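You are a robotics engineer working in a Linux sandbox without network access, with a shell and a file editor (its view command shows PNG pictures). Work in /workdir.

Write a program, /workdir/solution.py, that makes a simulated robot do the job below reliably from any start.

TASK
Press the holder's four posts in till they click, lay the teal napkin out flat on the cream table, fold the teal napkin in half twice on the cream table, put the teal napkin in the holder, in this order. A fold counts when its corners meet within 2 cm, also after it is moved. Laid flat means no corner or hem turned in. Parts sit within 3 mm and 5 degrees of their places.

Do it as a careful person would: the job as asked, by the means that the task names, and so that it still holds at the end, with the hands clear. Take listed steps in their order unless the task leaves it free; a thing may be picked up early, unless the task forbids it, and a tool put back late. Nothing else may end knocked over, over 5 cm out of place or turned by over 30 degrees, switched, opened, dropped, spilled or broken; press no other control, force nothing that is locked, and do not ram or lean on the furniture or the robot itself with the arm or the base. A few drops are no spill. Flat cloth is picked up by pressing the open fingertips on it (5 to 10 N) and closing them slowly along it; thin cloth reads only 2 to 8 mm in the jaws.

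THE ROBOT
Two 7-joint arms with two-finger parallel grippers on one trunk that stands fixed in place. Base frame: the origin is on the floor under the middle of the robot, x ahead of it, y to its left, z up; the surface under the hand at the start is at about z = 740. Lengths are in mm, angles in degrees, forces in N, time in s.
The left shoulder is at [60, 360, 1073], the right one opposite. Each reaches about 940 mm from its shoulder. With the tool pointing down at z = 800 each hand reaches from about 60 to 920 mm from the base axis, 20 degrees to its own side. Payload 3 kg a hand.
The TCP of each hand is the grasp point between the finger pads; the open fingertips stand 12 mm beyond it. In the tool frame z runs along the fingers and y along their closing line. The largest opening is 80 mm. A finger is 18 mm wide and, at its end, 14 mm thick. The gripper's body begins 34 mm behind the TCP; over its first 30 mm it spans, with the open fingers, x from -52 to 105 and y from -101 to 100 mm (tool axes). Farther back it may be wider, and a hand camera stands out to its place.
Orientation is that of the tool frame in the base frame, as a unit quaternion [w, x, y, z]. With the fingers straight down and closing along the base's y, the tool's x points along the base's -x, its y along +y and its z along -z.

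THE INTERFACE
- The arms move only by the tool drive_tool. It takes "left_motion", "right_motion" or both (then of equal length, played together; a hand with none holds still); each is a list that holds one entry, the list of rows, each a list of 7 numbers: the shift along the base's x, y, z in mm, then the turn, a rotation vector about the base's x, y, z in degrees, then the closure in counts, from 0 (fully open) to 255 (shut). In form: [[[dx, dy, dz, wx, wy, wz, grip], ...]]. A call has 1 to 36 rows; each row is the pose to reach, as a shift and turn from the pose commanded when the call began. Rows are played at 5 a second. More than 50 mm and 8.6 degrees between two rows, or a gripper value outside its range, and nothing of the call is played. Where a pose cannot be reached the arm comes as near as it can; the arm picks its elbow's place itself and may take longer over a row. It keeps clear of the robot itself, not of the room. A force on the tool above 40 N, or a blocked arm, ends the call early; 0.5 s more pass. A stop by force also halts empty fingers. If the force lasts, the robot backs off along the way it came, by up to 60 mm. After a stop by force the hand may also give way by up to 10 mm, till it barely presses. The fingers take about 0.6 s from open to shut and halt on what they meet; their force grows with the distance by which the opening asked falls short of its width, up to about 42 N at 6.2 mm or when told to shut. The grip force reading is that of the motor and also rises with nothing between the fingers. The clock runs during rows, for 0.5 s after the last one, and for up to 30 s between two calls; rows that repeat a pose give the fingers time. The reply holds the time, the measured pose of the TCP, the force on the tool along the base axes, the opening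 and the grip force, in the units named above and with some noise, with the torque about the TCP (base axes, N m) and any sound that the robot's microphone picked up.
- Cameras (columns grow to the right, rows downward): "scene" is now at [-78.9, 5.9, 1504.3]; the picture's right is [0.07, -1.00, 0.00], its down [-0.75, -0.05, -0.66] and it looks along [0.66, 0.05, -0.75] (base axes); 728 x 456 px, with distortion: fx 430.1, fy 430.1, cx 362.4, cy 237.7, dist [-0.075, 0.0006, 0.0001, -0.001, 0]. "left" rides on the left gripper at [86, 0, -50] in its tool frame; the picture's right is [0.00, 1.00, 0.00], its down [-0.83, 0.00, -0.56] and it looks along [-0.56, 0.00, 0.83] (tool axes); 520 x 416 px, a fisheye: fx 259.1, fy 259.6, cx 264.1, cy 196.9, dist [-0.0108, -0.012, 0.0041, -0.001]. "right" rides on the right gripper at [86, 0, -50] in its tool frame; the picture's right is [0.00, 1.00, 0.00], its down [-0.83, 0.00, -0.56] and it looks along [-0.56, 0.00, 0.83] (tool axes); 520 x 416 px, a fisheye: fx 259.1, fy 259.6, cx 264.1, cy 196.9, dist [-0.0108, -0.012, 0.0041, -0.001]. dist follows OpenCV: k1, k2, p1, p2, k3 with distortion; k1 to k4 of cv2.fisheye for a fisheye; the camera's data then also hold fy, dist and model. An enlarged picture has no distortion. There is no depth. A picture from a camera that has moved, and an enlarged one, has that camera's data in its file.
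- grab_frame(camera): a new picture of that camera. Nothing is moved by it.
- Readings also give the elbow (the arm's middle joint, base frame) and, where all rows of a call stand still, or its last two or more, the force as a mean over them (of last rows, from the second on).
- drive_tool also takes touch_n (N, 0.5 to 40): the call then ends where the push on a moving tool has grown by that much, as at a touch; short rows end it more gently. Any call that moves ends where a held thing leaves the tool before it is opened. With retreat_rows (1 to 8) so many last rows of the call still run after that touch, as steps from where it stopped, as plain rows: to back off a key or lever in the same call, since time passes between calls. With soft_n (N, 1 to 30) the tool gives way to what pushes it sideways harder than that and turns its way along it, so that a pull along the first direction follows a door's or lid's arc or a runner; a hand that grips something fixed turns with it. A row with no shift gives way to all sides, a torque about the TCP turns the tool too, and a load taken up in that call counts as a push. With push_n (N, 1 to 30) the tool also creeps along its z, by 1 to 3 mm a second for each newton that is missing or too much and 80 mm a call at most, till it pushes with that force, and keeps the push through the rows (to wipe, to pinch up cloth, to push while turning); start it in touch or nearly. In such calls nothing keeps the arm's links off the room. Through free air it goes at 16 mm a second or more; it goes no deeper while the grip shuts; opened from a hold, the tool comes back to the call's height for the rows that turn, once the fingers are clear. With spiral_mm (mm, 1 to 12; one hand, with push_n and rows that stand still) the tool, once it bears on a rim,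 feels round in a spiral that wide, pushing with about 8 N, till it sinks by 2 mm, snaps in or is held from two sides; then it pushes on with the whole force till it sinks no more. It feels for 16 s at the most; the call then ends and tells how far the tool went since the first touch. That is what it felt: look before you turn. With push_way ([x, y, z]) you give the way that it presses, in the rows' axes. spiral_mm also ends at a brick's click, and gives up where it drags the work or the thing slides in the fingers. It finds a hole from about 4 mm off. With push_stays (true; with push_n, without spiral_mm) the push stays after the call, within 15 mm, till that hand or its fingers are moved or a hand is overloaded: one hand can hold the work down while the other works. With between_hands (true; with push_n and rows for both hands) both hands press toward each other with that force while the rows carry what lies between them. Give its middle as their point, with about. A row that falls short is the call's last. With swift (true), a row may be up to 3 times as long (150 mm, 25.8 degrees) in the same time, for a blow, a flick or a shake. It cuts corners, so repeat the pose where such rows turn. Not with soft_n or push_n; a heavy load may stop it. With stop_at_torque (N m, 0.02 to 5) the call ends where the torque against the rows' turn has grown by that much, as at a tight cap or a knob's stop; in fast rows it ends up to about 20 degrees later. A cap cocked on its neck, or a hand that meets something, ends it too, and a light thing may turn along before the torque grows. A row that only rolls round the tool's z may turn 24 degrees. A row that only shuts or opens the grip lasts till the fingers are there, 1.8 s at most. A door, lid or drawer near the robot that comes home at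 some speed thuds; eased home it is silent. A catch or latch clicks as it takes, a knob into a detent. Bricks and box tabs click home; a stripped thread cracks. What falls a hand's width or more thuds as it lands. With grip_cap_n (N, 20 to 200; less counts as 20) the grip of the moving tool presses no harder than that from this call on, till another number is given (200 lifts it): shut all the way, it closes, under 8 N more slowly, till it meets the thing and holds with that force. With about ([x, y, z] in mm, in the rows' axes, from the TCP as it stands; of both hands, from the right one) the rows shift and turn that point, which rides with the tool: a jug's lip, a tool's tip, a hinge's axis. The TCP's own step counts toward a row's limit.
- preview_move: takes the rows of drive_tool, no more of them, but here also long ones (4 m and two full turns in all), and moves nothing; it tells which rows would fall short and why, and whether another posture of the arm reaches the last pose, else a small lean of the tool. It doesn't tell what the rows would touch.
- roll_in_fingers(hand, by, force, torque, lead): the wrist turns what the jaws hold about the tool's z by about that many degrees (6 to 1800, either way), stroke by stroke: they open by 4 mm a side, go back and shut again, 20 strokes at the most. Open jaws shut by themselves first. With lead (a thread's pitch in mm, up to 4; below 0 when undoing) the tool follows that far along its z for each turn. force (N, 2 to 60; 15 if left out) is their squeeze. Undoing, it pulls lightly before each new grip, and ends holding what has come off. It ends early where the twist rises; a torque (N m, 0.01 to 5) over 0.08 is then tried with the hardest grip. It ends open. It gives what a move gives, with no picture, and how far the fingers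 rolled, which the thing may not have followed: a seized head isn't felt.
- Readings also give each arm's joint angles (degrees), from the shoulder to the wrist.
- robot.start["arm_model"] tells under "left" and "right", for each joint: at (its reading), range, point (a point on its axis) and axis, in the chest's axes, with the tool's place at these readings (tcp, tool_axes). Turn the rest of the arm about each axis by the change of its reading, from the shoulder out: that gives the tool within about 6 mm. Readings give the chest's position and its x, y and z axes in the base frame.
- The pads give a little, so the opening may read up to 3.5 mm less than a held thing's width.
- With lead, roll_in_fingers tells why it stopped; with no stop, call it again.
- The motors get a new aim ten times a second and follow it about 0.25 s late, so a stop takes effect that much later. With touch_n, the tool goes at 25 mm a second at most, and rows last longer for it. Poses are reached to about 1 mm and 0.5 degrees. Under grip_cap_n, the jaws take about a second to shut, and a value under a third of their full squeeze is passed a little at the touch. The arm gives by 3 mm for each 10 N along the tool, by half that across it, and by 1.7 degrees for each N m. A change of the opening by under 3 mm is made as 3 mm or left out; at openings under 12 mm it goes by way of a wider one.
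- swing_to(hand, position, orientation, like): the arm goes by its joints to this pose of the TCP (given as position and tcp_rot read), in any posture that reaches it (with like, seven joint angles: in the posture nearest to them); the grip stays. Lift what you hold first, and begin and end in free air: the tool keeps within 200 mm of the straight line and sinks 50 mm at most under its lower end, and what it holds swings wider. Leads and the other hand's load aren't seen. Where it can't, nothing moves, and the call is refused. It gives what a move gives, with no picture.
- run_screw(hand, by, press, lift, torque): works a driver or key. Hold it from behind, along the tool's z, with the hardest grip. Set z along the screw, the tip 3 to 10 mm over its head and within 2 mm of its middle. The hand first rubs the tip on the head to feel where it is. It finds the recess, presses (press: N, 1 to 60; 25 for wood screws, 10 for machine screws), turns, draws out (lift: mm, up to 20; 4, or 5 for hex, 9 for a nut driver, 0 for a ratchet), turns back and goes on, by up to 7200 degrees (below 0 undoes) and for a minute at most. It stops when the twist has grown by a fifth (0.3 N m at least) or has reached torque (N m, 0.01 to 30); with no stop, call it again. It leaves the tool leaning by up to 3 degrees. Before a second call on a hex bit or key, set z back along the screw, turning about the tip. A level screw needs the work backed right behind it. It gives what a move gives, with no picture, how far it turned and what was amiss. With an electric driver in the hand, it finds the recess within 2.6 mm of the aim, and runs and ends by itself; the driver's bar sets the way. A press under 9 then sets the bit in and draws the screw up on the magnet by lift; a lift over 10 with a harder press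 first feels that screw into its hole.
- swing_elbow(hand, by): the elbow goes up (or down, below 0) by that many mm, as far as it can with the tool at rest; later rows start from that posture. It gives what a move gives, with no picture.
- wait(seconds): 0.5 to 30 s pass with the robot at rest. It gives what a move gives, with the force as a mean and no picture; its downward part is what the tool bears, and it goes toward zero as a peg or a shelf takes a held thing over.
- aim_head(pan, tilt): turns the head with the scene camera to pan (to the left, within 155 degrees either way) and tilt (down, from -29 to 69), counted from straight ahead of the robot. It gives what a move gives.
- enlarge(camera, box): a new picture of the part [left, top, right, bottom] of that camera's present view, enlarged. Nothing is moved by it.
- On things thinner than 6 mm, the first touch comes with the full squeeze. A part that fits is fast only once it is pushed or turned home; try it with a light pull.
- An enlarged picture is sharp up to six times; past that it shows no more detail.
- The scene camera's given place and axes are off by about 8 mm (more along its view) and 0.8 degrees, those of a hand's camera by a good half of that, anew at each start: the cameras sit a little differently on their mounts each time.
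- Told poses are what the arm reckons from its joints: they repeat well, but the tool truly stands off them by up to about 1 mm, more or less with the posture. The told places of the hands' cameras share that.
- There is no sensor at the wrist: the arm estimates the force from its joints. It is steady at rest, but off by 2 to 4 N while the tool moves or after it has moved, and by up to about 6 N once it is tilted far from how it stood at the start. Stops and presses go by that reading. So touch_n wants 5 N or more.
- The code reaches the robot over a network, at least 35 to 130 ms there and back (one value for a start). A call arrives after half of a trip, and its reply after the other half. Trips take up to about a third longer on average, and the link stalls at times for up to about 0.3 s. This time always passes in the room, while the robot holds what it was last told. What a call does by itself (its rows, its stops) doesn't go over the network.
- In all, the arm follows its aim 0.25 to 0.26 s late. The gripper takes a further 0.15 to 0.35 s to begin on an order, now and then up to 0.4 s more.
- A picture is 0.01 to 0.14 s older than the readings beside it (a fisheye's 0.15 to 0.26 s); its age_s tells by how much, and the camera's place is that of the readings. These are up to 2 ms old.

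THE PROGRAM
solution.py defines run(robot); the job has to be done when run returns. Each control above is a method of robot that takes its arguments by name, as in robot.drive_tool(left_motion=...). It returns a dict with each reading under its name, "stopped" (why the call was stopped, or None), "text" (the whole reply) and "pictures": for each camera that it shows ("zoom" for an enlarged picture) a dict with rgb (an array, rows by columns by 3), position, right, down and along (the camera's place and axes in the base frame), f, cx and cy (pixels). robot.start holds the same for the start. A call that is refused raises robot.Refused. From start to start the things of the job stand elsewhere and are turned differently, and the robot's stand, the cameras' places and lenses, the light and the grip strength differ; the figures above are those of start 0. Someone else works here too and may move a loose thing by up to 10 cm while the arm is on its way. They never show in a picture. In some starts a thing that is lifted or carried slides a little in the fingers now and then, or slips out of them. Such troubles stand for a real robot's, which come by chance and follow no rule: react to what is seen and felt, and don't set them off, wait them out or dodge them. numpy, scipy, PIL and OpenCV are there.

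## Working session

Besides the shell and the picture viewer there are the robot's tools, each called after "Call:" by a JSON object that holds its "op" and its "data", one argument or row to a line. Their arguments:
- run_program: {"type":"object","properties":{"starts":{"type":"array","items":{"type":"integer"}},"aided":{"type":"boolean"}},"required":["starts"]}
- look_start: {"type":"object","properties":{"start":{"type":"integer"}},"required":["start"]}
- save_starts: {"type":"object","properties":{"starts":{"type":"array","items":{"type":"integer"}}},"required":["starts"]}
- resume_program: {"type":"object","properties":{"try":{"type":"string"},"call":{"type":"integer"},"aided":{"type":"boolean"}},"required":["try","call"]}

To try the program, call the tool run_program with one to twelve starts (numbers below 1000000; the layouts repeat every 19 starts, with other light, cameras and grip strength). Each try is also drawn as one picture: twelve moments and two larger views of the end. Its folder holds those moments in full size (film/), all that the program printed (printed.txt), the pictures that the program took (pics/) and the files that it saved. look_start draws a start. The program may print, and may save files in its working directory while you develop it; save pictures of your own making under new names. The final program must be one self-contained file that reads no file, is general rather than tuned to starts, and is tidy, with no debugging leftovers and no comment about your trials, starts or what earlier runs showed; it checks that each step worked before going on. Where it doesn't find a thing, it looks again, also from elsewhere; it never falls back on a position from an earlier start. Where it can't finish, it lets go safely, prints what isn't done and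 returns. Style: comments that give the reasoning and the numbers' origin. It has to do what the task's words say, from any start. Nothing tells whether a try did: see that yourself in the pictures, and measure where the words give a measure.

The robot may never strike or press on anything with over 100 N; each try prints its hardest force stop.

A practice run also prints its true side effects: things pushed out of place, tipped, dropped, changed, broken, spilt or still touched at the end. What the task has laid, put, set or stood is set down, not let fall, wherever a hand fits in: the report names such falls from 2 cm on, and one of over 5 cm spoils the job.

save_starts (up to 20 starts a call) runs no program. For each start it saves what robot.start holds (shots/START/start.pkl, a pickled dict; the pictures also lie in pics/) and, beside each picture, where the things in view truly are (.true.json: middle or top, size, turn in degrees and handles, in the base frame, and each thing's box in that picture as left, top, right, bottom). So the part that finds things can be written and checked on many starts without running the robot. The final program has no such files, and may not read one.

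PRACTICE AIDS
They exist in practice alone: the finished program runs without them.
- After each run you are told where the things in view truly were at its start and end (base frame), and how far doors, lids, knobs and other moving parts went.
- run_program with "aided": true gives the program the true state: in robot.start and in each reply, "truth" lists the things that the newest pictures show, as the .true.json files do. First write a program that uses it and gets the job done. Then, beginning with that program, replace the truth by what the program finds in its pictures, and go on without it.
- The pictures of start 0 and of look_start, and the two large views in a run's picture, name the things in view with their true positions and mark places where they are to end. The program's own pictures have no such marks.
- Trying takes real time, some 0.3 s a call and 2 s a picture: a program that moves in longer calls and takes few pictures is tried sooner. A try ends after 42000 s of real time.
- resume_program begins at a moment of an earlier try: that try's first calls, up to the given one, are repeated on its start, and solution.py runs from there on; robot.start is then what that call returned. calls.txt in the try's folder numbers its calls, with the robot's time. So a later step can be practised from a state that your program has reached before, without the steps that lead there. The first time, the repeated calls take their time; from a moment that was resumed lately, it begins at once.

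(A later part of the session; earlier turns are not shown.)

View /workdir/v/a.png

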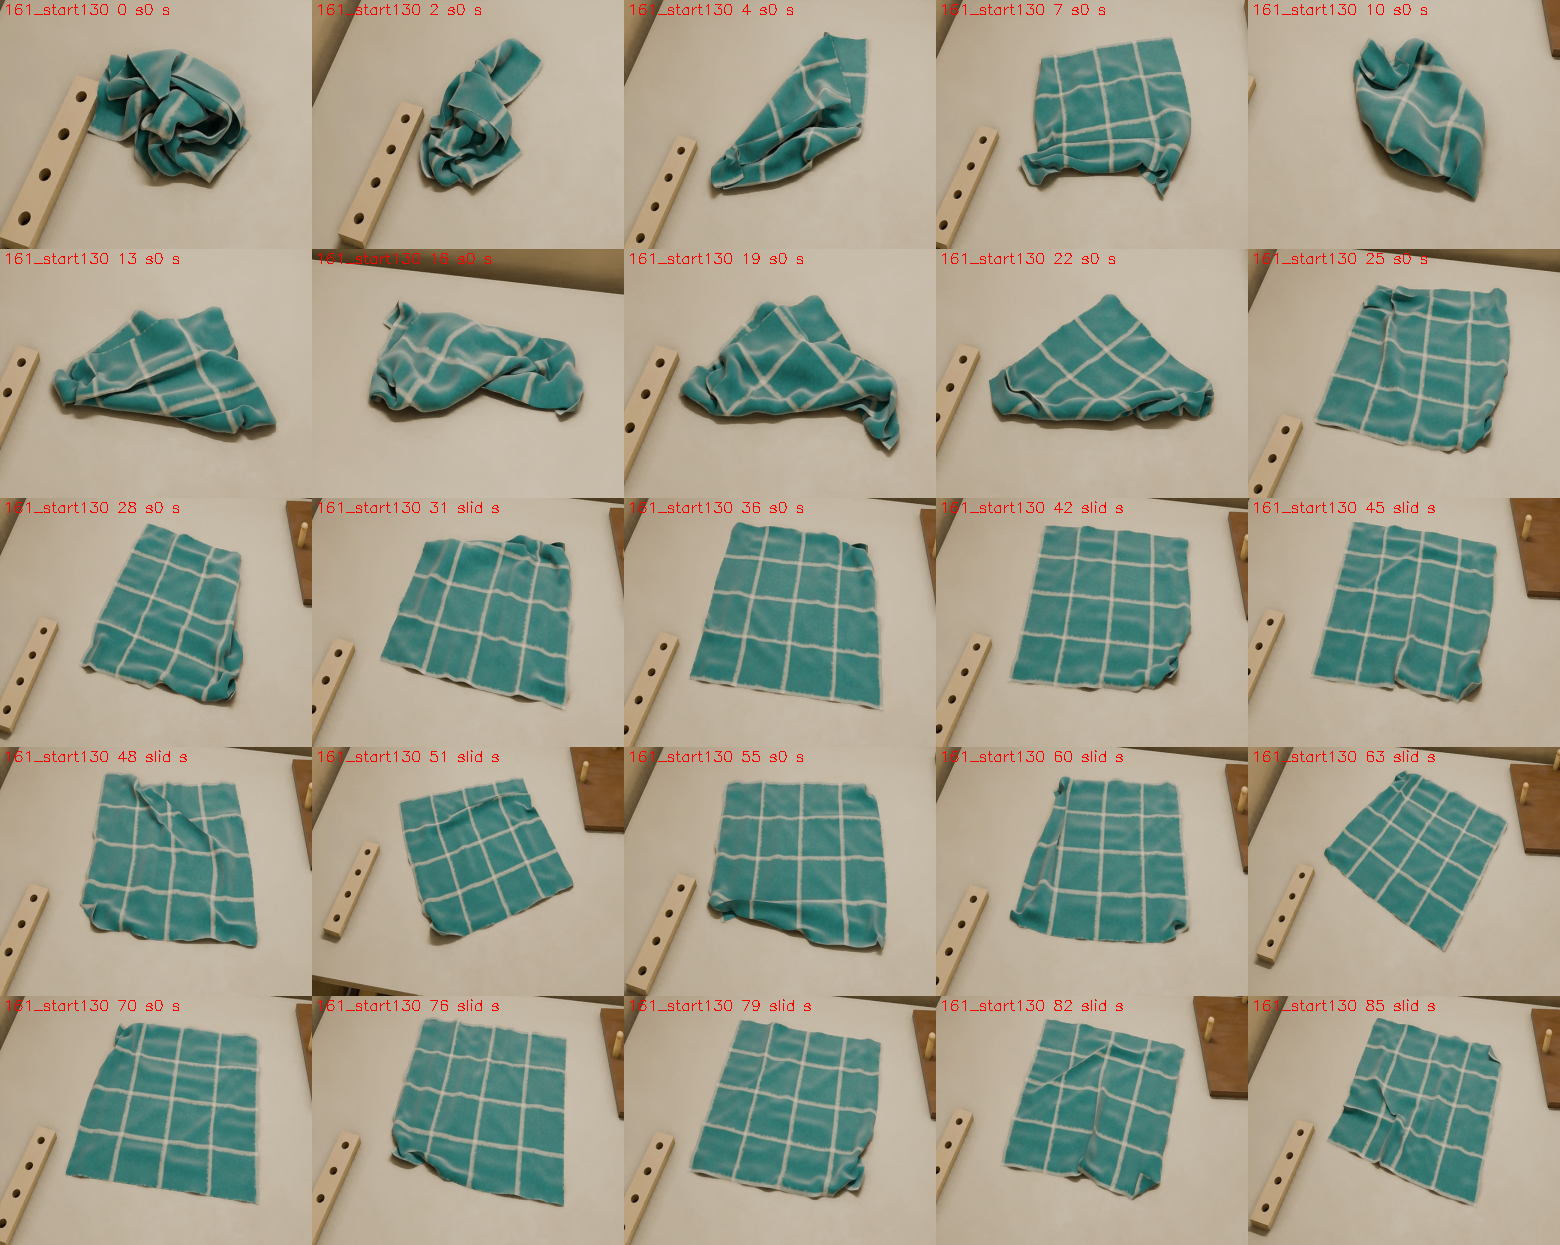

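```bash
cd /workdir; ls src; wc -l src/*.py; cat src/g_napkin.py
```

```text
a_core.py
b_vision.py
base0.py
build.py
c_room.py
d_posts.py
dev.py
e_shape.py
f_cloth.py
g_napkin.py
h_main.py
layouts.py
lg.sh
sheet.py
x1.py
x2.py
x3.py
x4.py
x5.py
z0.py
z1.py
z10.py
z11.py
z12.py
z13.py
z14.py
z15.py
z16.py
z17.py
z18.py
z19.py
z2.py
z20.py
z21.py
z22.py
z23.py
z24.py
z25.py
z26.py
z27.py
z28.py
z29.py
z3.py
z30.py
z31.py
z32.py
z33.py
z34.py
z35.py
z36.py
z37.py
z38.py
z39.py
z4.py
z40.py
z41.py
z42.py
z43.py
z44.py
z45.py
z46.py
z47.py
z48.py
z5.py
z50.py
z51.py
z6.py
z6h.py
z7.py
z8.py
z9.py
z99.py
zcom.py
zdev.py
   382 src/a_core.py
   302 src/b_vision.py
    63 src/base0.py
    29 src/build.py
   331 src/c_room.py
   470 src/d_posts.py
    34 src/dev.py
   230 src/e_shape.py
   427 src/f_cloth.py
   547 src/g_napkin.py
    38 src/h_main.py
    13 src/layouts.py
    28 src/sheet.py
    26 src/x1.py
    31 src/x2.py
     8 src/x3.py
    24 src/x4.py
   202 src/x5.py
     0 src/z0.py
    15 src/z1.py
    24 src/z10.py
    17 src/z11.py
     8 src/z12.py
     5 src/z13.py
     3 src/z14.py
    36 src/z15.py
    29 src/z16.py
    10 src/z17.py
     3 src/z18.py
     4 src/z19.py
    93 src/z2.py
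    27 src/z20.py
    55 src/z21.py
   110 src/z22.py
    61 src/z23.py
    66 src/z24.py
    73 src/z25.py
    66 src/z26.py
    65 src/z27.py
    18 src/z28.py
    59 src/z29.py
    74 src/z3.py
    76 src/z30.py
    33 src/z31.py
    45 src/z32.py
    72 src/z33.py
    75 src/z34.py
    99 src/z35.py
   111 src/z36.py
    28 src/z37.py
    40 src/z38.py
   122 src/z39.py
    47 src/z4.py
     7 src/z40.py
    15 src/z41.py
    16 src/z42.py
    17 src/z43.py
    12 src/z44.py
    21 src/z45.py
    15 src/z46.py
    67 src/z47.py
   183 src/z48.py
    63 src/z5.py
    83 src/z50.py
     1 src/z51.py
    53 src/z6.py
    45 src/z6h.py
    55 src/z7.py
     3 src/z8.py
    19 src/z9.py
    88 src/z99.py
    14 src/zcom.py
    89 src/zdev.py
  5720 total
# ---- Steps 2 to 4: the napkin ----

STRETCHES = (420.0, 380.0, 340.0)   # corners are held about 320 apart along a hem, 450 across the middle
MARGIN = 10.0           # the first fold leaves so much of the lower half bare, for a hand to take it by
SLANT = -55.0           # the way in which the first fold is laid; both arms still reach round it
TEAL_AREA = (NAPKIN - LINE) ** 2
POINTED = 46.0          # 14 mm behind its tip an open corner is 30 to 39 wide, one that is turned in over 50
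WHOLE = 0.71            # a hem turned in leaves its cells under this share; the fingers' ridges take them to 0.75
MEET = 19.0             # the task allows 20 mm between a fold's corners
NEAREST_X = 310.0       # the hands fold up no closer to the trunk
LEFTMOST_LANE = 165.0   # farther left the arms come too close as they turn the napkin
LOW_REACH = 810.0       # from the shoulder, with as much lean as keeps the hand's camera off the table
# By what the napkin is held: how far it then trails, how deep it hangs, and (way to go, height) at the end of laying it.
LANDING = ((55, 32), (22, 9), (0, 8))
LAYS = {"tip": (440.0, 415.0, LANDING), "tips": (345.0, 318.0, LANDING), "hem": (370.0, 336.0, ((70, 50), (0, 30)))}
# A brisk start, as (way gone, height over the hem's touch) row by row. The cloth swings back by some 30 degrees
# in a quarter of its period of 1 s; coming down so, even a creased hem trails and does not tuck under.
FLING = np.array([(0, 10), (145, -10), (243, -118), (320, -200)])
OVERHANG = 70.0         # three times as deep as a tuck; from about 130 on the napkin would slide off the table
# Laying down the strip that hangs doubled, as (way to go, height, lean). Its halves spread like a tent;
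# fingers that point back take the front one behind the vertical, so that it trails too.
# At a slope of 31 degrees the corners are dragged, also over the holder's edge, and none tucks under.
DOUBLED_LAY = ((251, 205, -40), (251, 175, -40), (221, 157, -40), (135, 106, -40), (67, 53, -40), (43, 33, -29),
               (20, 15, -18), (0, 11, -12))
CREASE_SPOT = np.array([80.0, 8.0])     # hands that stop here on the holder leave the napkin in its middle
CARRY_HEIGHT = 245.0    # the doubled strip then hangs 25 mm over the posts


class Napkin:
    """Lays the napkin flat, folds it twice and puts it in the holder."""

    def __init__(self, room):
        self.room, self.rig, self.hands = room, room.rig, Hands(room)
        self.near, self.far = room.table[0] + np.array([-0.5, 0.5]) * TABLE_SIZE[0]
        self.hem_x = max(self.near + 30, 430.0)     # from a near hem that lies here the left hand can lift it high
        self.laid = None    # where the hands last let go, and the way they were going
        self.tried = []     # (hand, place) of the pinches made so far
        self.chance = np.random.default_rng(0)

    @property
    def spot(self):
        """Where the first fold is made: as far out as the right arm and the far wall allow, so the wrists are well bent."""
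        y, (x0, y0, _) = np.clip(self.room.table[1] + 45, 78, 150), SHOULDER["right"]
        return np.array([min(self.room.table[0] + 35, x0 + math.sqrt(735.0 ** 2 - (y - y0) ** 2)), y])

    def clear_lane(self):
        """Slides the holder to the table's right edge; the work is done between it and the block."""
        room = self.room
        room.slide_holder(np.array([750.0, room.table[1] - TABLE_SIZE[1] / 2 + 142,
                                    90 * round(room.holder[2] / 90)]), 15.0, 8.0)
        room.refind_block()
        right = placed(rectangle(HOLDER_SIDE, HOLDER_SIDE), room.holder)[:, 1].max()
        left = placed(rectangle(*BLOCK_SIZE), room.block)[:, 1].min()
        room.lane = min(right + 280, max((right + left) / 2, left - 225), LEFTMOST_LANE)
        log("lane", round(self.room.lane), "near", round(self.near), "between", round(right), round(left)); dump_state(room)  # DEV

    def see(self, tag="", level=TABLE_Z + 2, away=HANDS):
        """The napkin's outline from the head, which turns if it has to search; those hands get out of its way."""
        room = self.room
        room.park(away)
        for aim in HEAD_AIMS:
            view, cream = room.look_from(aim), room.cream["scene"]
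            rough = Outline(view, cream, room.table, level)
            if rough.found:
                low, high = rough.points.min(0) - 60, rough.points.max(0) + 60
                view = self.rig.enlarge(view, [(x, y, level) for x in (low[0], high[0]) for y in (low[1], high[1])])
                outline = Outline(view, cream, room.table, level)
                if outline.found:
                    keep(room, tag, view); log("SEE", tag, "#%d" % (len(SAVED) - 1), outline.box.round(), round(outline.length), round(outline.width), "fill", round(outline.fill, 3), "cell", outline.cells[[15, 7, 3]].round(2).tolist(), "area", round(outline.area / 1000), "C", sum(t.true for t in outline.tips), told(self.rig), "t", round(self.rig.now["time_s"]))  # DEV
                    return outline
        raise Trouble("the napkin is not to be seen")

    def sight(self, outline, pinches, poses):
        """Hovers, and returns each hand's view and the shift that it calls for; None if that fails."""
        if not self.hands.hover(pinches, poses):
            log("  hover failed", self.hands.poses())  # DEV
            return None
        views, shifts = {}, {}
        for hand, pinch in pinches.items():
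            view, cream = self.room.look(hand), self.room.cream[hand]
            shift, agreement = outline.shift_to(view, cream, pinch.place)
            keep(self.room, "hover", view, hand); log("  shift", hand, shift, round(agreement, 2))  # DEV
            if agreement < 0.3:     # it has been moved; flat cloth in its place scores 0.8 and more, a heap 0.5
                return None
            found = pinch.corner and find_corner(view, cream, pinch.corner[0] + shift, *pinch.corner[1:], 26.0)
            if pinch.corner: log("  end", hand, found and found[0] - pinch.corner[0], found and near_truth(self.rig, found[0], *pinch.corner[1:]))  # DEV
            if found:
                shift = found[0] - pinch.corner[0] + shortfall(view, cream, found[0], *pinch.corner[1:])
                log("  tip", hand, near_truth(self.rig, pinch.corner[0] + shift, *pinch.corner[1:]))  # DEV
            views[hand], shifts[hand] = view, shift
        return views, shifts

    def lay_way(self, hold, end, ahead, grip):
        """The way that lays the hanging cloth down behind the hands, which stop at `end`.

        Where there is room, they go farther than it is long, which draws it straight.
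        """
        (length, hang, last), angle = LAYS[grip], wrap(angle_of(ahead), 180)
        for lead in (140, 110, 80, 55, 30, 10, -15, -30)[0 if hold.gap else 3:]:
            start = end - (length + lead) * ahead
            if start[0] > NEAREST_X and self.hands.passable([hold.poses(start, TOUCH_Z + hang + 35, angle)]):
                break
        first = FLING * [min(1.0, (length + lead - 80) / FLING[-1, 0]), 1] if hold.gap else ((0, 5), (lead + 25, -55))
        marks = [(length + lead - gone, hang + z) for gone, z in ((0, 35), *first)] + list(last)
        return [hold.poses(end - back * ahead, TOUCH_Z + z, angle) for back, z in marks]

    # -- laying it flat --

    def is_pointed(self, place, out, brush=False):
        """Whether a hand sees the corner near that place lie open; if it may, it brushes a blunt one and looks again."""
        room = self.room
        for brushed in (not brush, True):
            stroke = self.hands.stroke(place, out)
            if stroke is None:
                log("  no stroke", place)  # DEV
                break
            hand, lookout, way = stroke
            room.park([OTHER[hand]])
            room.travel(hand, lookout, rest=1)
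            view = room.look(hand)
            found = find_tip(view, room.cream[hand], place, out)
            keep(room, "corner", view, hand); log("  corner", hand, place.astype(int), found and (found[0].astype(int), found[1]), corner_truth(self.rig, view, place))  # DEV
            if found is None:
                break
            way, place = [pose.moved(at(found[0] - place, 0)) for pose in way], found[0]
            if found[1] < POINTED:
                return True
            if brushed or not all(room.clear(hand, pose, 0.0) for pose in way):
                break
            room.travel(hand, way[0].at_height(TRAVEL_Z))
            self.hands.brush(hand, way)
        return False

    def trailed(self, place):
        """How far behind the hands a place lay when they last let go."""
        return 0.0 if self.laid is None else (self.laid[0] - place) @ self.laid[1]

    def slide(self, outline, *legs):
        """Slides the lying napkin through each leg's stops (x, y, angle of the hands); returns its outline then, or None."""
        hands, ways = self.hands, [self.hands.glide_way(leg) for leg in legs]
        self.room.park()
        if not (all(ways) and hands.passable(sum(ways, [])) and self.rig.can_follow(hands.approach(ways[0][0]) + sum(ways, []))):
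            log("  no glide", legs, [bool(w) for w in ways])  # DEV
            return None
        if self.sight(outline, {hand: Pinch(pose.p[:2], pose.yaw, GLIDE_JAWS) for hand, pose in ways[0][0].items()}, ways[0][0]):
            self.laid = None
            for way in ways:
                hands.glide(way)
            return self.see("slid")
        return None

    def scrape(self, outline):
        """Hangs the near hem over the table's edge and draws it back, which opens whatever is tucked under there.

        The fingers stand near the hem that leads, for cloth pleats if more than about 130 mm of it is pushed.
        """
        (right, _), (far_right, _), (far_left, _), (left, _) = outline.corners()
        hem, angle = (left.place + right.place) / 2, wrap(angle_of(left.place - right.place) - 90)
        depth, lane = dist(hem, (far_left.place + far_right.place) / 2) - 100, self.room.lane
        log(" scrape")  # DEV
        return self.slide(outline, [(*(hem + 125 * heading(angle)), angle), (self.near - OVERHANG + 125, lane, 0)],
                          [(self.near - OVERHANG + depth, lane, 0), (self.hem_x + depth, lane, 0)])

    def turn(self, outline, way):
        """Turns the napkin by a quarter, with the fingers on a diagonal, which keeps it square."""
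        start, x, y = wrap(outline.box[2], 90) - 45 * way, self.hem_x + NAPKIN / 2, self.room.lane - 10
        log(" turn", way)  # DEV
        return self.slide(outline, [(*outline.box[:2], start), (x, y, 0), (x, y, 45 * way)])

    def square_up(self, outline):
        """Slides the napkin to where both hands can best take its near hem."""
        angle, x = wrap(outline.box[2], 90), self.hem_x + NAPKIN / 2 + 10
        lead = 80 * np.sign(x - outline.box[0])
        log(" square up")  # DEV
        self.slide(outline, [(*(outline.box[:2] + lead * heading(angle)), angle), (x + lead, self.room.lane, 0)])

    def mend(self, outline, doubtful):
        """Opens those of its four corners that are doubtful, with their hems; returns the outline, or None if that fails."""
        def is_sound(k, brush=False):
            tip, out = outline.corners()[k]
            log("  quarter", k, round(outline.quarter_share(tip.place, out), 2))  # DEV
            return outline.quarter_share(tip.place, out) > WHOLE and self.is_pointed(tip.place, out, brush)

        flawed, scraped = [doubt and not is_sound(k) for k, doubt in enumerate(doubtful)], [False] * 4
        while outline and any(flawed):
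            # Hem k ends at corner k: the near one, the right one and so on. Of equal needs, the least turn wins.
            needs = {k: int(flawed[k - 1]) + int(flawed[k]) for k in (0, 3, 1, 2) if not scraped[k]}
            if not any(needs.values()):
                return None
            hem = max(needs, key=needs.get)
            if hem == 0:
                # The brush is for what is turned in on top; it comes second, as it would set the crease of a tuck.
                outline, scraped[0] = self.scrape(outline), True
                for k in (0, 3):
                    flawed[k] = bool(outline) and flawed[k] and not is_sound(k, True)
            else:
                way = -1 if hem == 1 else 1
                outline, flawed, scraped = self.turn(outline, way), list(np.roll(flawed, way)), list(np.roll(scraped, way))
        return outline and self.see("mended")

    def lay_flat(self):
        """Takes the napkin up and lays it down till it lies flat, and returns its outline."""
        grip, narrow = None, 0
        for _ in range(40):
            outline = self.see("s0")
            nearly = grip == "hem" or outline.cells[15] > 0.78 and outline.area > 0.96 * TEAL_AREA
            if outline.area > 0.78 * TEAL_AREA and outline.fill > 0.85:
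                # Corners that were held by their tips are left ridged; the next hold, by a hem, sees to those.
                mended = self.mend(outline, [nearly or self.trailed(tip.place) > 190 for tip, _ in outline.corners()])
< truncated lines 359-427 >
...drawn aslant, so that it and the corner that trails each come to lie on one hand's side.
        ahead, middle = heading(130) if grip == "tip" else way * heading(0), np.array([600.0, lane])

        def end(hold):
            if way < 0:
                return np.array([self.hem_x + 20 * (grip != "hem"), lane + 160 * (grip == "tip")])
            reach = SHOULDER["right"][0] + math.sqrt(LOW_REACH ** 2 - (lane - hold.gap / 2 - SHOULDER["right"][1]) ** 2)
            return np.array([min(reach, max(815, self.near + 400), self.far - 125), lane])

        def lift(hold):
            return hold.lift_way(middle, high)

        def lay(hold, gap=0.0):
            hold.gap = hold.gap and max(hold.gap, gap)
            return [hold.poses(middle, high)] + self.lay_way(hold, end(hold), ahead, grip)

        poses = hands.plan(pinches, lambda hold: lift(hold) + lay(hold, STRETCHES[-1] if grip == "tips" else 295))
        if poses is None:
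            return False
        log(" move", grip, way, {h: p.place.astype(int) for h, p in pinches.items()})  # DEV
        self.tried += [(hand, pinch.place) for hand, pinch in pinches.items()]
        sights = self.sight(outline, pinches, poses)
        if sights is None:
            return True
        poses = shifted(poses, sights[1])
        hands.pinch(poses)
        for hand, pose in poses.items():
            deeper = pose.moved(at(12 * unit(outline.middle - pose.p[:2]), 0))
            if not hands.holds(hand) and pinches[hand].free and self.room.clear(hand, deeper, 56.0):
                hands.pinch({hand: deeper}, 56.0)
        if all(map(hands.holds, poses)) and hands.carry(lift(Hold(hands.poses())), 200) and hands.untwist():
            if grip == "tips":
                hands.draw_taut(next((gap for gap in STRETCHES if hands.passable(lay(Hold(hands.poses()), gap))), 320), 8.0)
            else:
                hands.draw_taut(Hold(hands.poses()).gap + 40, 3.0)
            log("  hang", round(Hold(hands.poses()).gap), [self.rig.width(h) for h in poses])  # DEV
            self.laid, down = (end(Hold(hands.poses())), ahead), lay(Hold(hands.poses()))
            if grip == "tip":
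                hands.carry(down[1:2], 150, rest=4) and hands.carry(down[2:], 150)
            elif hands.carry(down[1:2], 150) and hands.fling(down[2:6]) and hands.carry(down[6:], 150) and grip == "hem":
                hands.iron_out()
                return True
        hands.let_go()
        return True

    # -- folding --

    def take(self, poses, patch=None):
        """Pinches, and lets go again unless all hold and the left hand sees that patch of table bared of every layer."""
        hands = self.hands
        held = hands.pinch(poses)
        probe(hands, "held")  # DEV
        if held and patch is not None:
            hands.shift(40 * UP, speed=100, rest=1)
            view = self.room.look("left")
            left_behind = teal_in(view, self.room.cream["left"], patch).mean()
            keep(self.room, "behind", view, "left"); SAVED[-1]["patch"] = patch; log("  left behind", round(left_behind, 2))  # DEV
            held = left_behind < 0.2 and self.rig.width("left") > TWO_LAYERS
        if not held:
            hands.unpinch(poses)
        return held

    def take_hem(self, outline, route):
        """Takes up the near hem by its corners, if a route then leads on; True if both hands hold."""
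        out, reach = outline.side(180)
        along = {hand: SIDE[hand] * left_of(out) for hand in HANDS}
        pinches = {hand: hem_pinch(outline.box[:2] + reach * out - NAPKIN / 2 * along[hand], -out, along[hand]) for hand in HANDS}
        poses = self.hands.plan(pinches, route)
        sights = self.sight(outline, pinches, poses) if poses else self.square_up(outline)
        if not sights: log("  no edge", poses, {h: self.hands.stances(h, p) for h, p in pinches.items()})  # DEV
        return sights and self.take(shifted(poses, sights[1]))

    def take_middle(self, outline, route):
        """Takes up both layers of the strip along the line that halves it; True if both hands hold."""
        ahead, line = heading(outline.box[2]), heading(outline.box[2] + 90)
        rim = outline.box[:2] + outline.width / 2 * line
        pinches = crease_pinches(rim, ahead)
        poses = self.hands.plan(pinches, route)
        sights = poses and self.sight(outline, pinches, poses)
        if not sights:
            log("  no middle", poses)  # DEV
            return False
        views, shifts = sights

        def edge(hand, guess, inward):
            return find_edge(views[hand], self.room.cream[hand], guess, inward)

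        across = edge("left", rim, -line)
        across = (shifts["left"] @ line if across is None else -across) * line
        for hand, depth in (("left", 45), ("right", 140)):
            rear, front = (edge(hand, rim - depth * line - way * NAPKIN / 2 * ahead, way * ahead) for way in (1, -1))
            shifts[hand] = across + (shifts[hand] @ ahead if rear is None or front is None else (rear - front) / 2) * ahead
        C = corners(self.rig); log("  middle", C is not None and ((C[:, :2] - rim - shifts["left"]) @ np.array([ahead, line]).T).round().astype(int).tolist())  # DEV
        return self.take(shifted(poses, shifts), level_grid(rim + across, -line, ahead, (28, 48), (-8, 8)))

    def arc(self, hold, hem, ahead, foot):
        """The last quarter of a fold, up to 30 mm over the lower half, which lies `ahead` of its hem.

        The fingertips are to land `foot` short of that hem, and keep inside the circle that would draw the cloth taut.
        """
        marks = [[NAPKIN / 2, 4] + (NAPKIN / 2 - foot - slack) * heading(turn)
                 for turn, slack in ((102, 26), (119, 26), (135, 22), (151, 12), (164, 10))] + [(foot, 30)]
        return [hold.poses(hem + s * ahead, TOUCH_Z + z, wrap(angle_of(ahead), 180)) for s, z in marks]

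    def fold_over(self, way, hem, ahead, foot):
        """Goes that way and on along the arc; True if the hands still hold at its end.

        The hands' cameras see where the lower half's corners have come to lie, and the arc is set by that.
        """
        hands, hold = self.hands, Hold(self.hands.poses())
        for part, speed in ((slice(0, 3), 140), (slice(3, 4), 100), (slice(4, 5), 70)):
            if not hands.carry(way + self.arc(hold, hem, ahead, foot)[part], speed, rest=2):
                return False
            way, line, middles = [], left_of(ahead), {}
            for hand in HANDS:
                view, out = self.room.look(hand), SIDE[hand] * line
                found = find_corner(view, self.room.cream[hand], hem + NAPKIN / 2 * out, ahead, -out, 50.0)
                keep(self.room, "arc", view, hand); log("  lying", hand, found and ((found[0] - NAPKIN / 2 * out - hem) @ np.array([ahead, line]).T, near_truth(self.rig, found[0], ahead, -out)))  # DEV
                if found is not None:
                    middles[hand] = found[0] - NAPKIN / 2 * out
            if len(middles) == 2:
                # The ends are a side apart along the line, so what they differ by square to it is the hem's turn.
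                ahead = unit(ahead - line * ((middles["left"] - middles["right"]) @ ahead) / NAPKIN)
            hem = np.mean(list(middles.values()), 0) if middles else hem
        return hands.carry(self.arc(hold, hem, ahead, foot)[5:], 70)

    def fold_first(self, outline):
        """Lifts the napkin by its near hem, lays its lower half down aslant, and comes back over that.

        Aslant, because the hands can't stand behind each other as close as the second fold would need.
        """
        hands, ahead, foot = self.hands, heading(SLANT), HEM_INSET + MARGIN
        hem, hang = self.spot - NAPKIN / 4 * ahead, LAYS["hem"][1]

        def lead(hold):
            return next((s for s in (-140, -120, -100) if hold.poses(hem + s * ahead, TOUCH_Z + hang + 35, SLANT)), -80)

        def run_up(hold):   # more than half is laid down; rolling that back keeps the upper half taut
            marks = [*FLING[:3] + [lead(hold), hang], (NAPKIN / 2 + 38, NAPKIN / 2 - 62)]
            return [hold.poses(hem + s * ahead, TOUCH_Z + z, SLANT) for s, z in marks]

        def lift(hold):
            return hold.lift_way(hem + lead(hold) * ahead, TOUCH_Z + hang + 35, SLANT)

        def route(hold):    # the cameras have to be on the side of the lower hem
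            return max(map(abs, hold.yaws.values())) < 45 and lift(hold) + run_up(hold) + self.arc(hold, hem, ahead, foot)

        if self.take_hem(outline, route):
            if hands.carry(lift(Hold(hands.poses())), 180) and hands.untwist():
                hands.draw_taut(Hold(hands.poses()).gap + 40, 3.0)
                probe(hands, "hang"); self.ids = held_ids(hands)  # DEV
                way = run_up(Hold(hands.poses()))
                if hands.fling(way[:3]) and self.fold_over(way[3:], hem, ahead, foot):
                    hands.iron_out()
                    return
            hands.let_go()

    def fold_second(self, outline):
        """Lifts the strip by its middle, so that it hangs doubled, and lays it down; True if the hands hold it then.

        An end of two layers could only be taken by a deep loop, which would leave its corners creased.
        """
        hands, end = self.hands, np.array([636.0, self.room.lane - 5])

        def lay(hold):
            return [hold.poses(end - [back, 0], TOUCH_Z + z, 0, lean) for back, z, lean in DOUBLED_LAY]

        def lift(hold):
            return hold.lift_way(end - [130, 0], TOUCH_Z + DOUBLED_LAY[0][1])

        if self.take_middle(outline, lambda hold: lift(hold) + lay(hold) + self.loading_way(hold)):
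            hold = Hold(hands.poses())
            if hands.carry(lift(hold) + lay(hold)[:1], 120, rest=4) and hands.carry(lay(hold)[1:], 90):
                probe(hands, "down")  # DEV
                return True
            hands.let_go()
        return False

    def meets(self, camera, place, out):
        """Whether that camera sees the layers' corners meet near a place."""
        level = self.room.level_at(place)
        window = [at(p, level) for p in placed(rectangle(135, 135) - 25, (*place, angle_of(out) - 45))]
        view = self.rig.enlarge(self.room.look(camera), window, camera)
        keep(self.room, "match", view, camera); SAVED[-1].update(place=place, out=out, level=level, ids=self.ids); log("  match", camera, round(min(corner_spread(view, self.room.cream[camera], place, out, level), 999)), "true", true_spread(self, place))  # DEV
        return corner_spread(view, self.room.cream[camera], place, out, level) < MEET

    def corners_meet(self, place, out):
        """The same, seen from straight above if a hand gets there."""
        hand, lookout = self.hands.lookout(place, out) or (None, None)
        self.room.park([other for other in HANDS if other != hand])
        if hand:
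            self.room.travel(hand, lookout, opening=0.0, rest=1)
        return self.meets(hand or "scene", place, out)

    def is_halved(self, outline):
        """Whether the napkin lies as a strip with its corners together. Its outline leaves out the pale borders."""
        return (abs(outline.length - (NAPKIN - LINE / 2)) < 25 and abs(outline.width - (NAPKIN - LINE) / 2) < 15 and outline.fill > 0.87
                and all(self.corners_meet(*outline.corner(SLANT + 180 + turn)) for turn in (-45, 45)))

    @staticmethod
    def is_quartered(outline, fill):
        """Whether an outline is a quarter's, give or take the margin and the standing crease, and fills so much of its box."""
        return outline.length < NAPKIN / 2 + 26 and outline.width > NAPKIN / 2 - 21 and outline.fill > fill

    # -- into the holder --

    def fetch_holder(self):
        """Slides the holder to the right of the strip; turned so, both hands reach all of it there."""
        room = self.room
        room.slide_holder(np.array([578.0, room.table[1] - TABLE_SIZE[1] / 2 + 217,
                                    30 + 90 * round((room.holder[2] - 15) / 90)]), 9.0, 5.0)

    def loading_way(self, hold):
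        place, angle = self.room.holder[:2], wrap(self.room.holder[2], 90)
        return [hold.poses(placed(CREASE_SPOT - [back, 0], (*place, angle)), HOLDER_Z + TIP + z, angle, lean)
                for back, z, lean in ((251, CARRY_HEIGHT, -40), *DOUBLED_LAY[1:])]

    def load(self):
        """Checks the folded napkin as it lies free in the parted jaws, takes it again and lays it between the posts.

        The fingers stay at its crease, since from a fresh pinch of four layers the inner ones would slip.
        """
        hands = self.hands
        hands.loosen()
        probe(hands, "loose")  # DEV
        outline = self.see("fold_second", away=())
        gaps(self.rig, "fold_second", heading(0))  # DEV
        if self.is_quartered(outline, 0.75) and self.meets("scene", *outline.corner(135)) and hands.tighten():
            hold = Hold(hands.poses())
            way = [hold.poses(hold.middle - [130, 0], HOLDER_Z + TIP + CARRY_HEIGHT)] + self.loading_way(hold)
            if hands.carry(way[:2], 120, rest=4):
                probe(hands, "hang")  # DEV
                hands.carry(way[2:], 90)
            probe(hands, "down")  # DEV
        hands.let_go()

    def is_loaded(self, outline):
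        """Whether the napkin lies inside the posts, still folded."""
        return (np.abs(own_places(outline.points, self.room.holder)).max() < HOLES.max() and self.is_quartered(outline, 0.85)
                and self.corners_meet(*outline.corner(wrap(self.room.holder[2], 90) + 135)))

    def fold_and_load(self, outline):
        """From the flat napkin on; True if it is seen to lie folded between the posts at the end."""
        for _ in range(3):
            if outline.area > 0.92 * TEAL_AREA:     # it stays flat if it has not been got hold of
                self.fold_first(outline)
                outline = self.see("fold_first")
                gaps(self.rig, "fold_first", heading(outline.box[2]))  # DEV
        for _ in range(3):
            if not self.is_halved(outline):
                return False
            self.fetch_holder()
            if self.fold_second(self.see("fetched")):
                self.load()
                outline = self.see("loaded", HOLDER_Z + 4)
                gaps(self.rig, "loaded", heading(30))  # DEV
                return self.is_loaded(outline)
            outline = self.see("unpinched")
        return False

    def run(self):
        """Where a step has failed its check, it all begins again with laying the napkin flat."""
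        for _ in range(6):
            self.clear_lane()
            if self.fold_and_load(self.lay_flat()):
                return
            outline = self.see()
            if self.room.level_at(outline.middle) > TABLE_Z:
                self.hands.heap_aside(outline, [])
        raise Trouble("the napkin is not folded and in the holder")
```

```bash
cd /workdir; sed -n 200,290p src/g_napkin.py
```

```text
    def lay_flat(self):
        """Takes the napkin up and lays it down till it lies flat, and returns its outline."""
        grip, narrow = None, 0
        for _ in range(40):
            outline = self.see("s0")
            nearly = grip == "hem" or outline.cells[15] > 0.78 and outline.area > 0.96 * TEAL_AREA
            if outline.area > 0.78 * TEAL_AREA and outline.fill > 0.85:
                # Corners that were held by their tips are left ridged; the next hold, by a hem, sees to those.
                mended = self.mend(outline, [nearly or self.trailed(tip.place) > 190 for tip, _ in outline.corners()])
                outline = mended or self.see("s0b")
                if nearly and mended and outline.cells[15] > WHOLE and outline.area > 0.95 * TEAL_AREA:
                    log('FLAT')  # DEV
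                    return outline
            # A side that is rolled in only drops open when the napkin hangs from the other one; that is turned to the front.
            narrow = narrow + 1 if outline.fill > 0.8 and 0.6 < outline.area / TEAL_AREA < 0.84 else 0
            if narrow == 2:
                way = 1 if sum(tip.out[1] for tip in outline.tips if tip.true) > 0 else -1
                outline, narrow = self.turn(outline, way) or self.see(), 0
            for _, grip, pinches, way in self.moves(outline):
                if self.spread(outline, grip, pinches, way):
                    break
            else:
                raise Trouble("no part of the napkin can be reached")
        raise Trouble("the napkin would not lie flat")

    def tip_worth(self, tip):
        """How likely a tip is one of the napkin's corners; they hang lowest, so they trail when it is laid down."""
        return ((3.0 if tip.true else np.interp(tip.opening, (60, 100, 140), (1.6, 1.0, 0.2)))
                + np.interp(self.trailed(tip.place), (70, 220), (0, 2)))

    def pair_worth(self, outline, a, b):
        """How likely two tips are the ends of one hem; from those the napkin hangs flat."""
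        span, line = dist(a.place, b.place), unit(b.place - a.place)
        worth = self.tip_worth(a) + self.tip_worth(b) + np.interp(span, (150, 340, 390, 430), (0, 1.5, 1.5, -3))
        # Between opposite corners the outline is much longer than a hem.
        worth += np.interp(abs(wrap(a.along - b.along, outline.girth)), (400, 480), (0, -5))
        # A true corner's hems run off at 135 degrees to its way out.
        return worth + sum(np.interp(tip.out @ way, (-0.96, -0.86, -0.5, -0.2), (-2, 1.5, 1.5, 0))
                           for tip, way in ((a, line), (b, -line)) if tip.true)

    def tip_pinch(self, tip):
        """A corner buckles best along a hem. A blunt tip may be a corner that is turned in; the pinch keeps behind that."""
        depth = 38 if tip.true else np.interp(tip.opening, (100, 115), (38, 48))
        return Pinch(tip.place - depth * tip.out, angle_of(tip.out) + 45, free=True)

    def moves(self, outline):
        """(worth, grip, pinches, way along x) of the ways to take the napkin up and lay it down more open.

        An edge is drawn the way it faces, so the cloth doesn't turn over in the fingers.
        """
        moves = [(self.tip_worth(tip) - dist(tip.place, SHOULDER[hand][:2]) / 300, "tip", {hand: self.tip_pinch(tip)}, -1)
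                 for tip in outline.tips for hand in HANDS]
        for left, right in itertools.permutations(outline.tips, 2):
            span, angle = dist(left.place, right.place), wrap(angle_of(left.place - right.place) - 90)
            pinches = {"left": self.tip_pinch(left), "right": self.tip_pinch(right)}
            # The arms need more room when one hand is behind the other, and most with the right one ahead.
            if (not -60 < angle < 100 or dist(*(pinch.place for pinch in pinches.values()))
                    < np.interp(angle, (-60, -30, 35, 60), (260, 165, 165, 210))):
                continue
            worth = self.pair_worth(outline, left, right) - abs(angle) / 50
            way = 1 if ((left.place + right.place) / 2 - outline.middle) @ heading(angle) > 0 else -1
            whole = outline.wholeness(left.place, right.place) if 315 < span < 390 else 0.0
            moves.append((worth + 4 * whole, "tips", pinches, way))
            if whole > 0.5 and all(tip.opening < 122 for tip in (left, right)):
                rakes = {hand: hem_pinch(tip.place, -way * heading(angle), -SIDE[hand] * heading(angle + 90))
                         for hand, tip in zip(HANDS, (left, right))}
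                moves.append((worth + 3 + 8 * whole, "hem", rakes, way))

        def rank(move):     # a pinch that has left the cloth where it was is not worth making again and again
            repeats = sum(hand in move[2] and dist(place, move[2][hand].place) < 12 for hand, place in self.tried[-12:])
            return repeats - move[0] - 0.6 * self.chance.random()

        return sorted(moves, key=rank)

    def spread(self, outline, grip, pinches, way):
        """Takes the napkin up by those pinches, draws it taut and lays it down; False if no way is found."""
        hands, lane, high = self.hands, self.room.lane, TOUCH_Z + LAYS[grip][1] + 35
        # A single tip is drawn aslant, so that it and the corner that trails each come to lie on one hand's side.
        ahead, middle = heading(130) if grip == "tip" else way * heading(0), np.array([600.0, lane])

        def end(hold):
            if way < 0:
                return np.array([self.hem_x + 20 * (grip != "hem"), lane + 160 * (grip == "tip")])
            reach = SHOULDER["right"][0] + math.sqrt(LOW_REACH ** 2 - (lane - hold.gap / 2 - SHOULDER["right"][1]) ** 2)
            return np.array([min(reach, max(815, self.near + 400), self.far - 125), lane])

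        def lift(hold):
            return hold.lift_way(middle, high)

        def lay(hold, gap=0.0):
```

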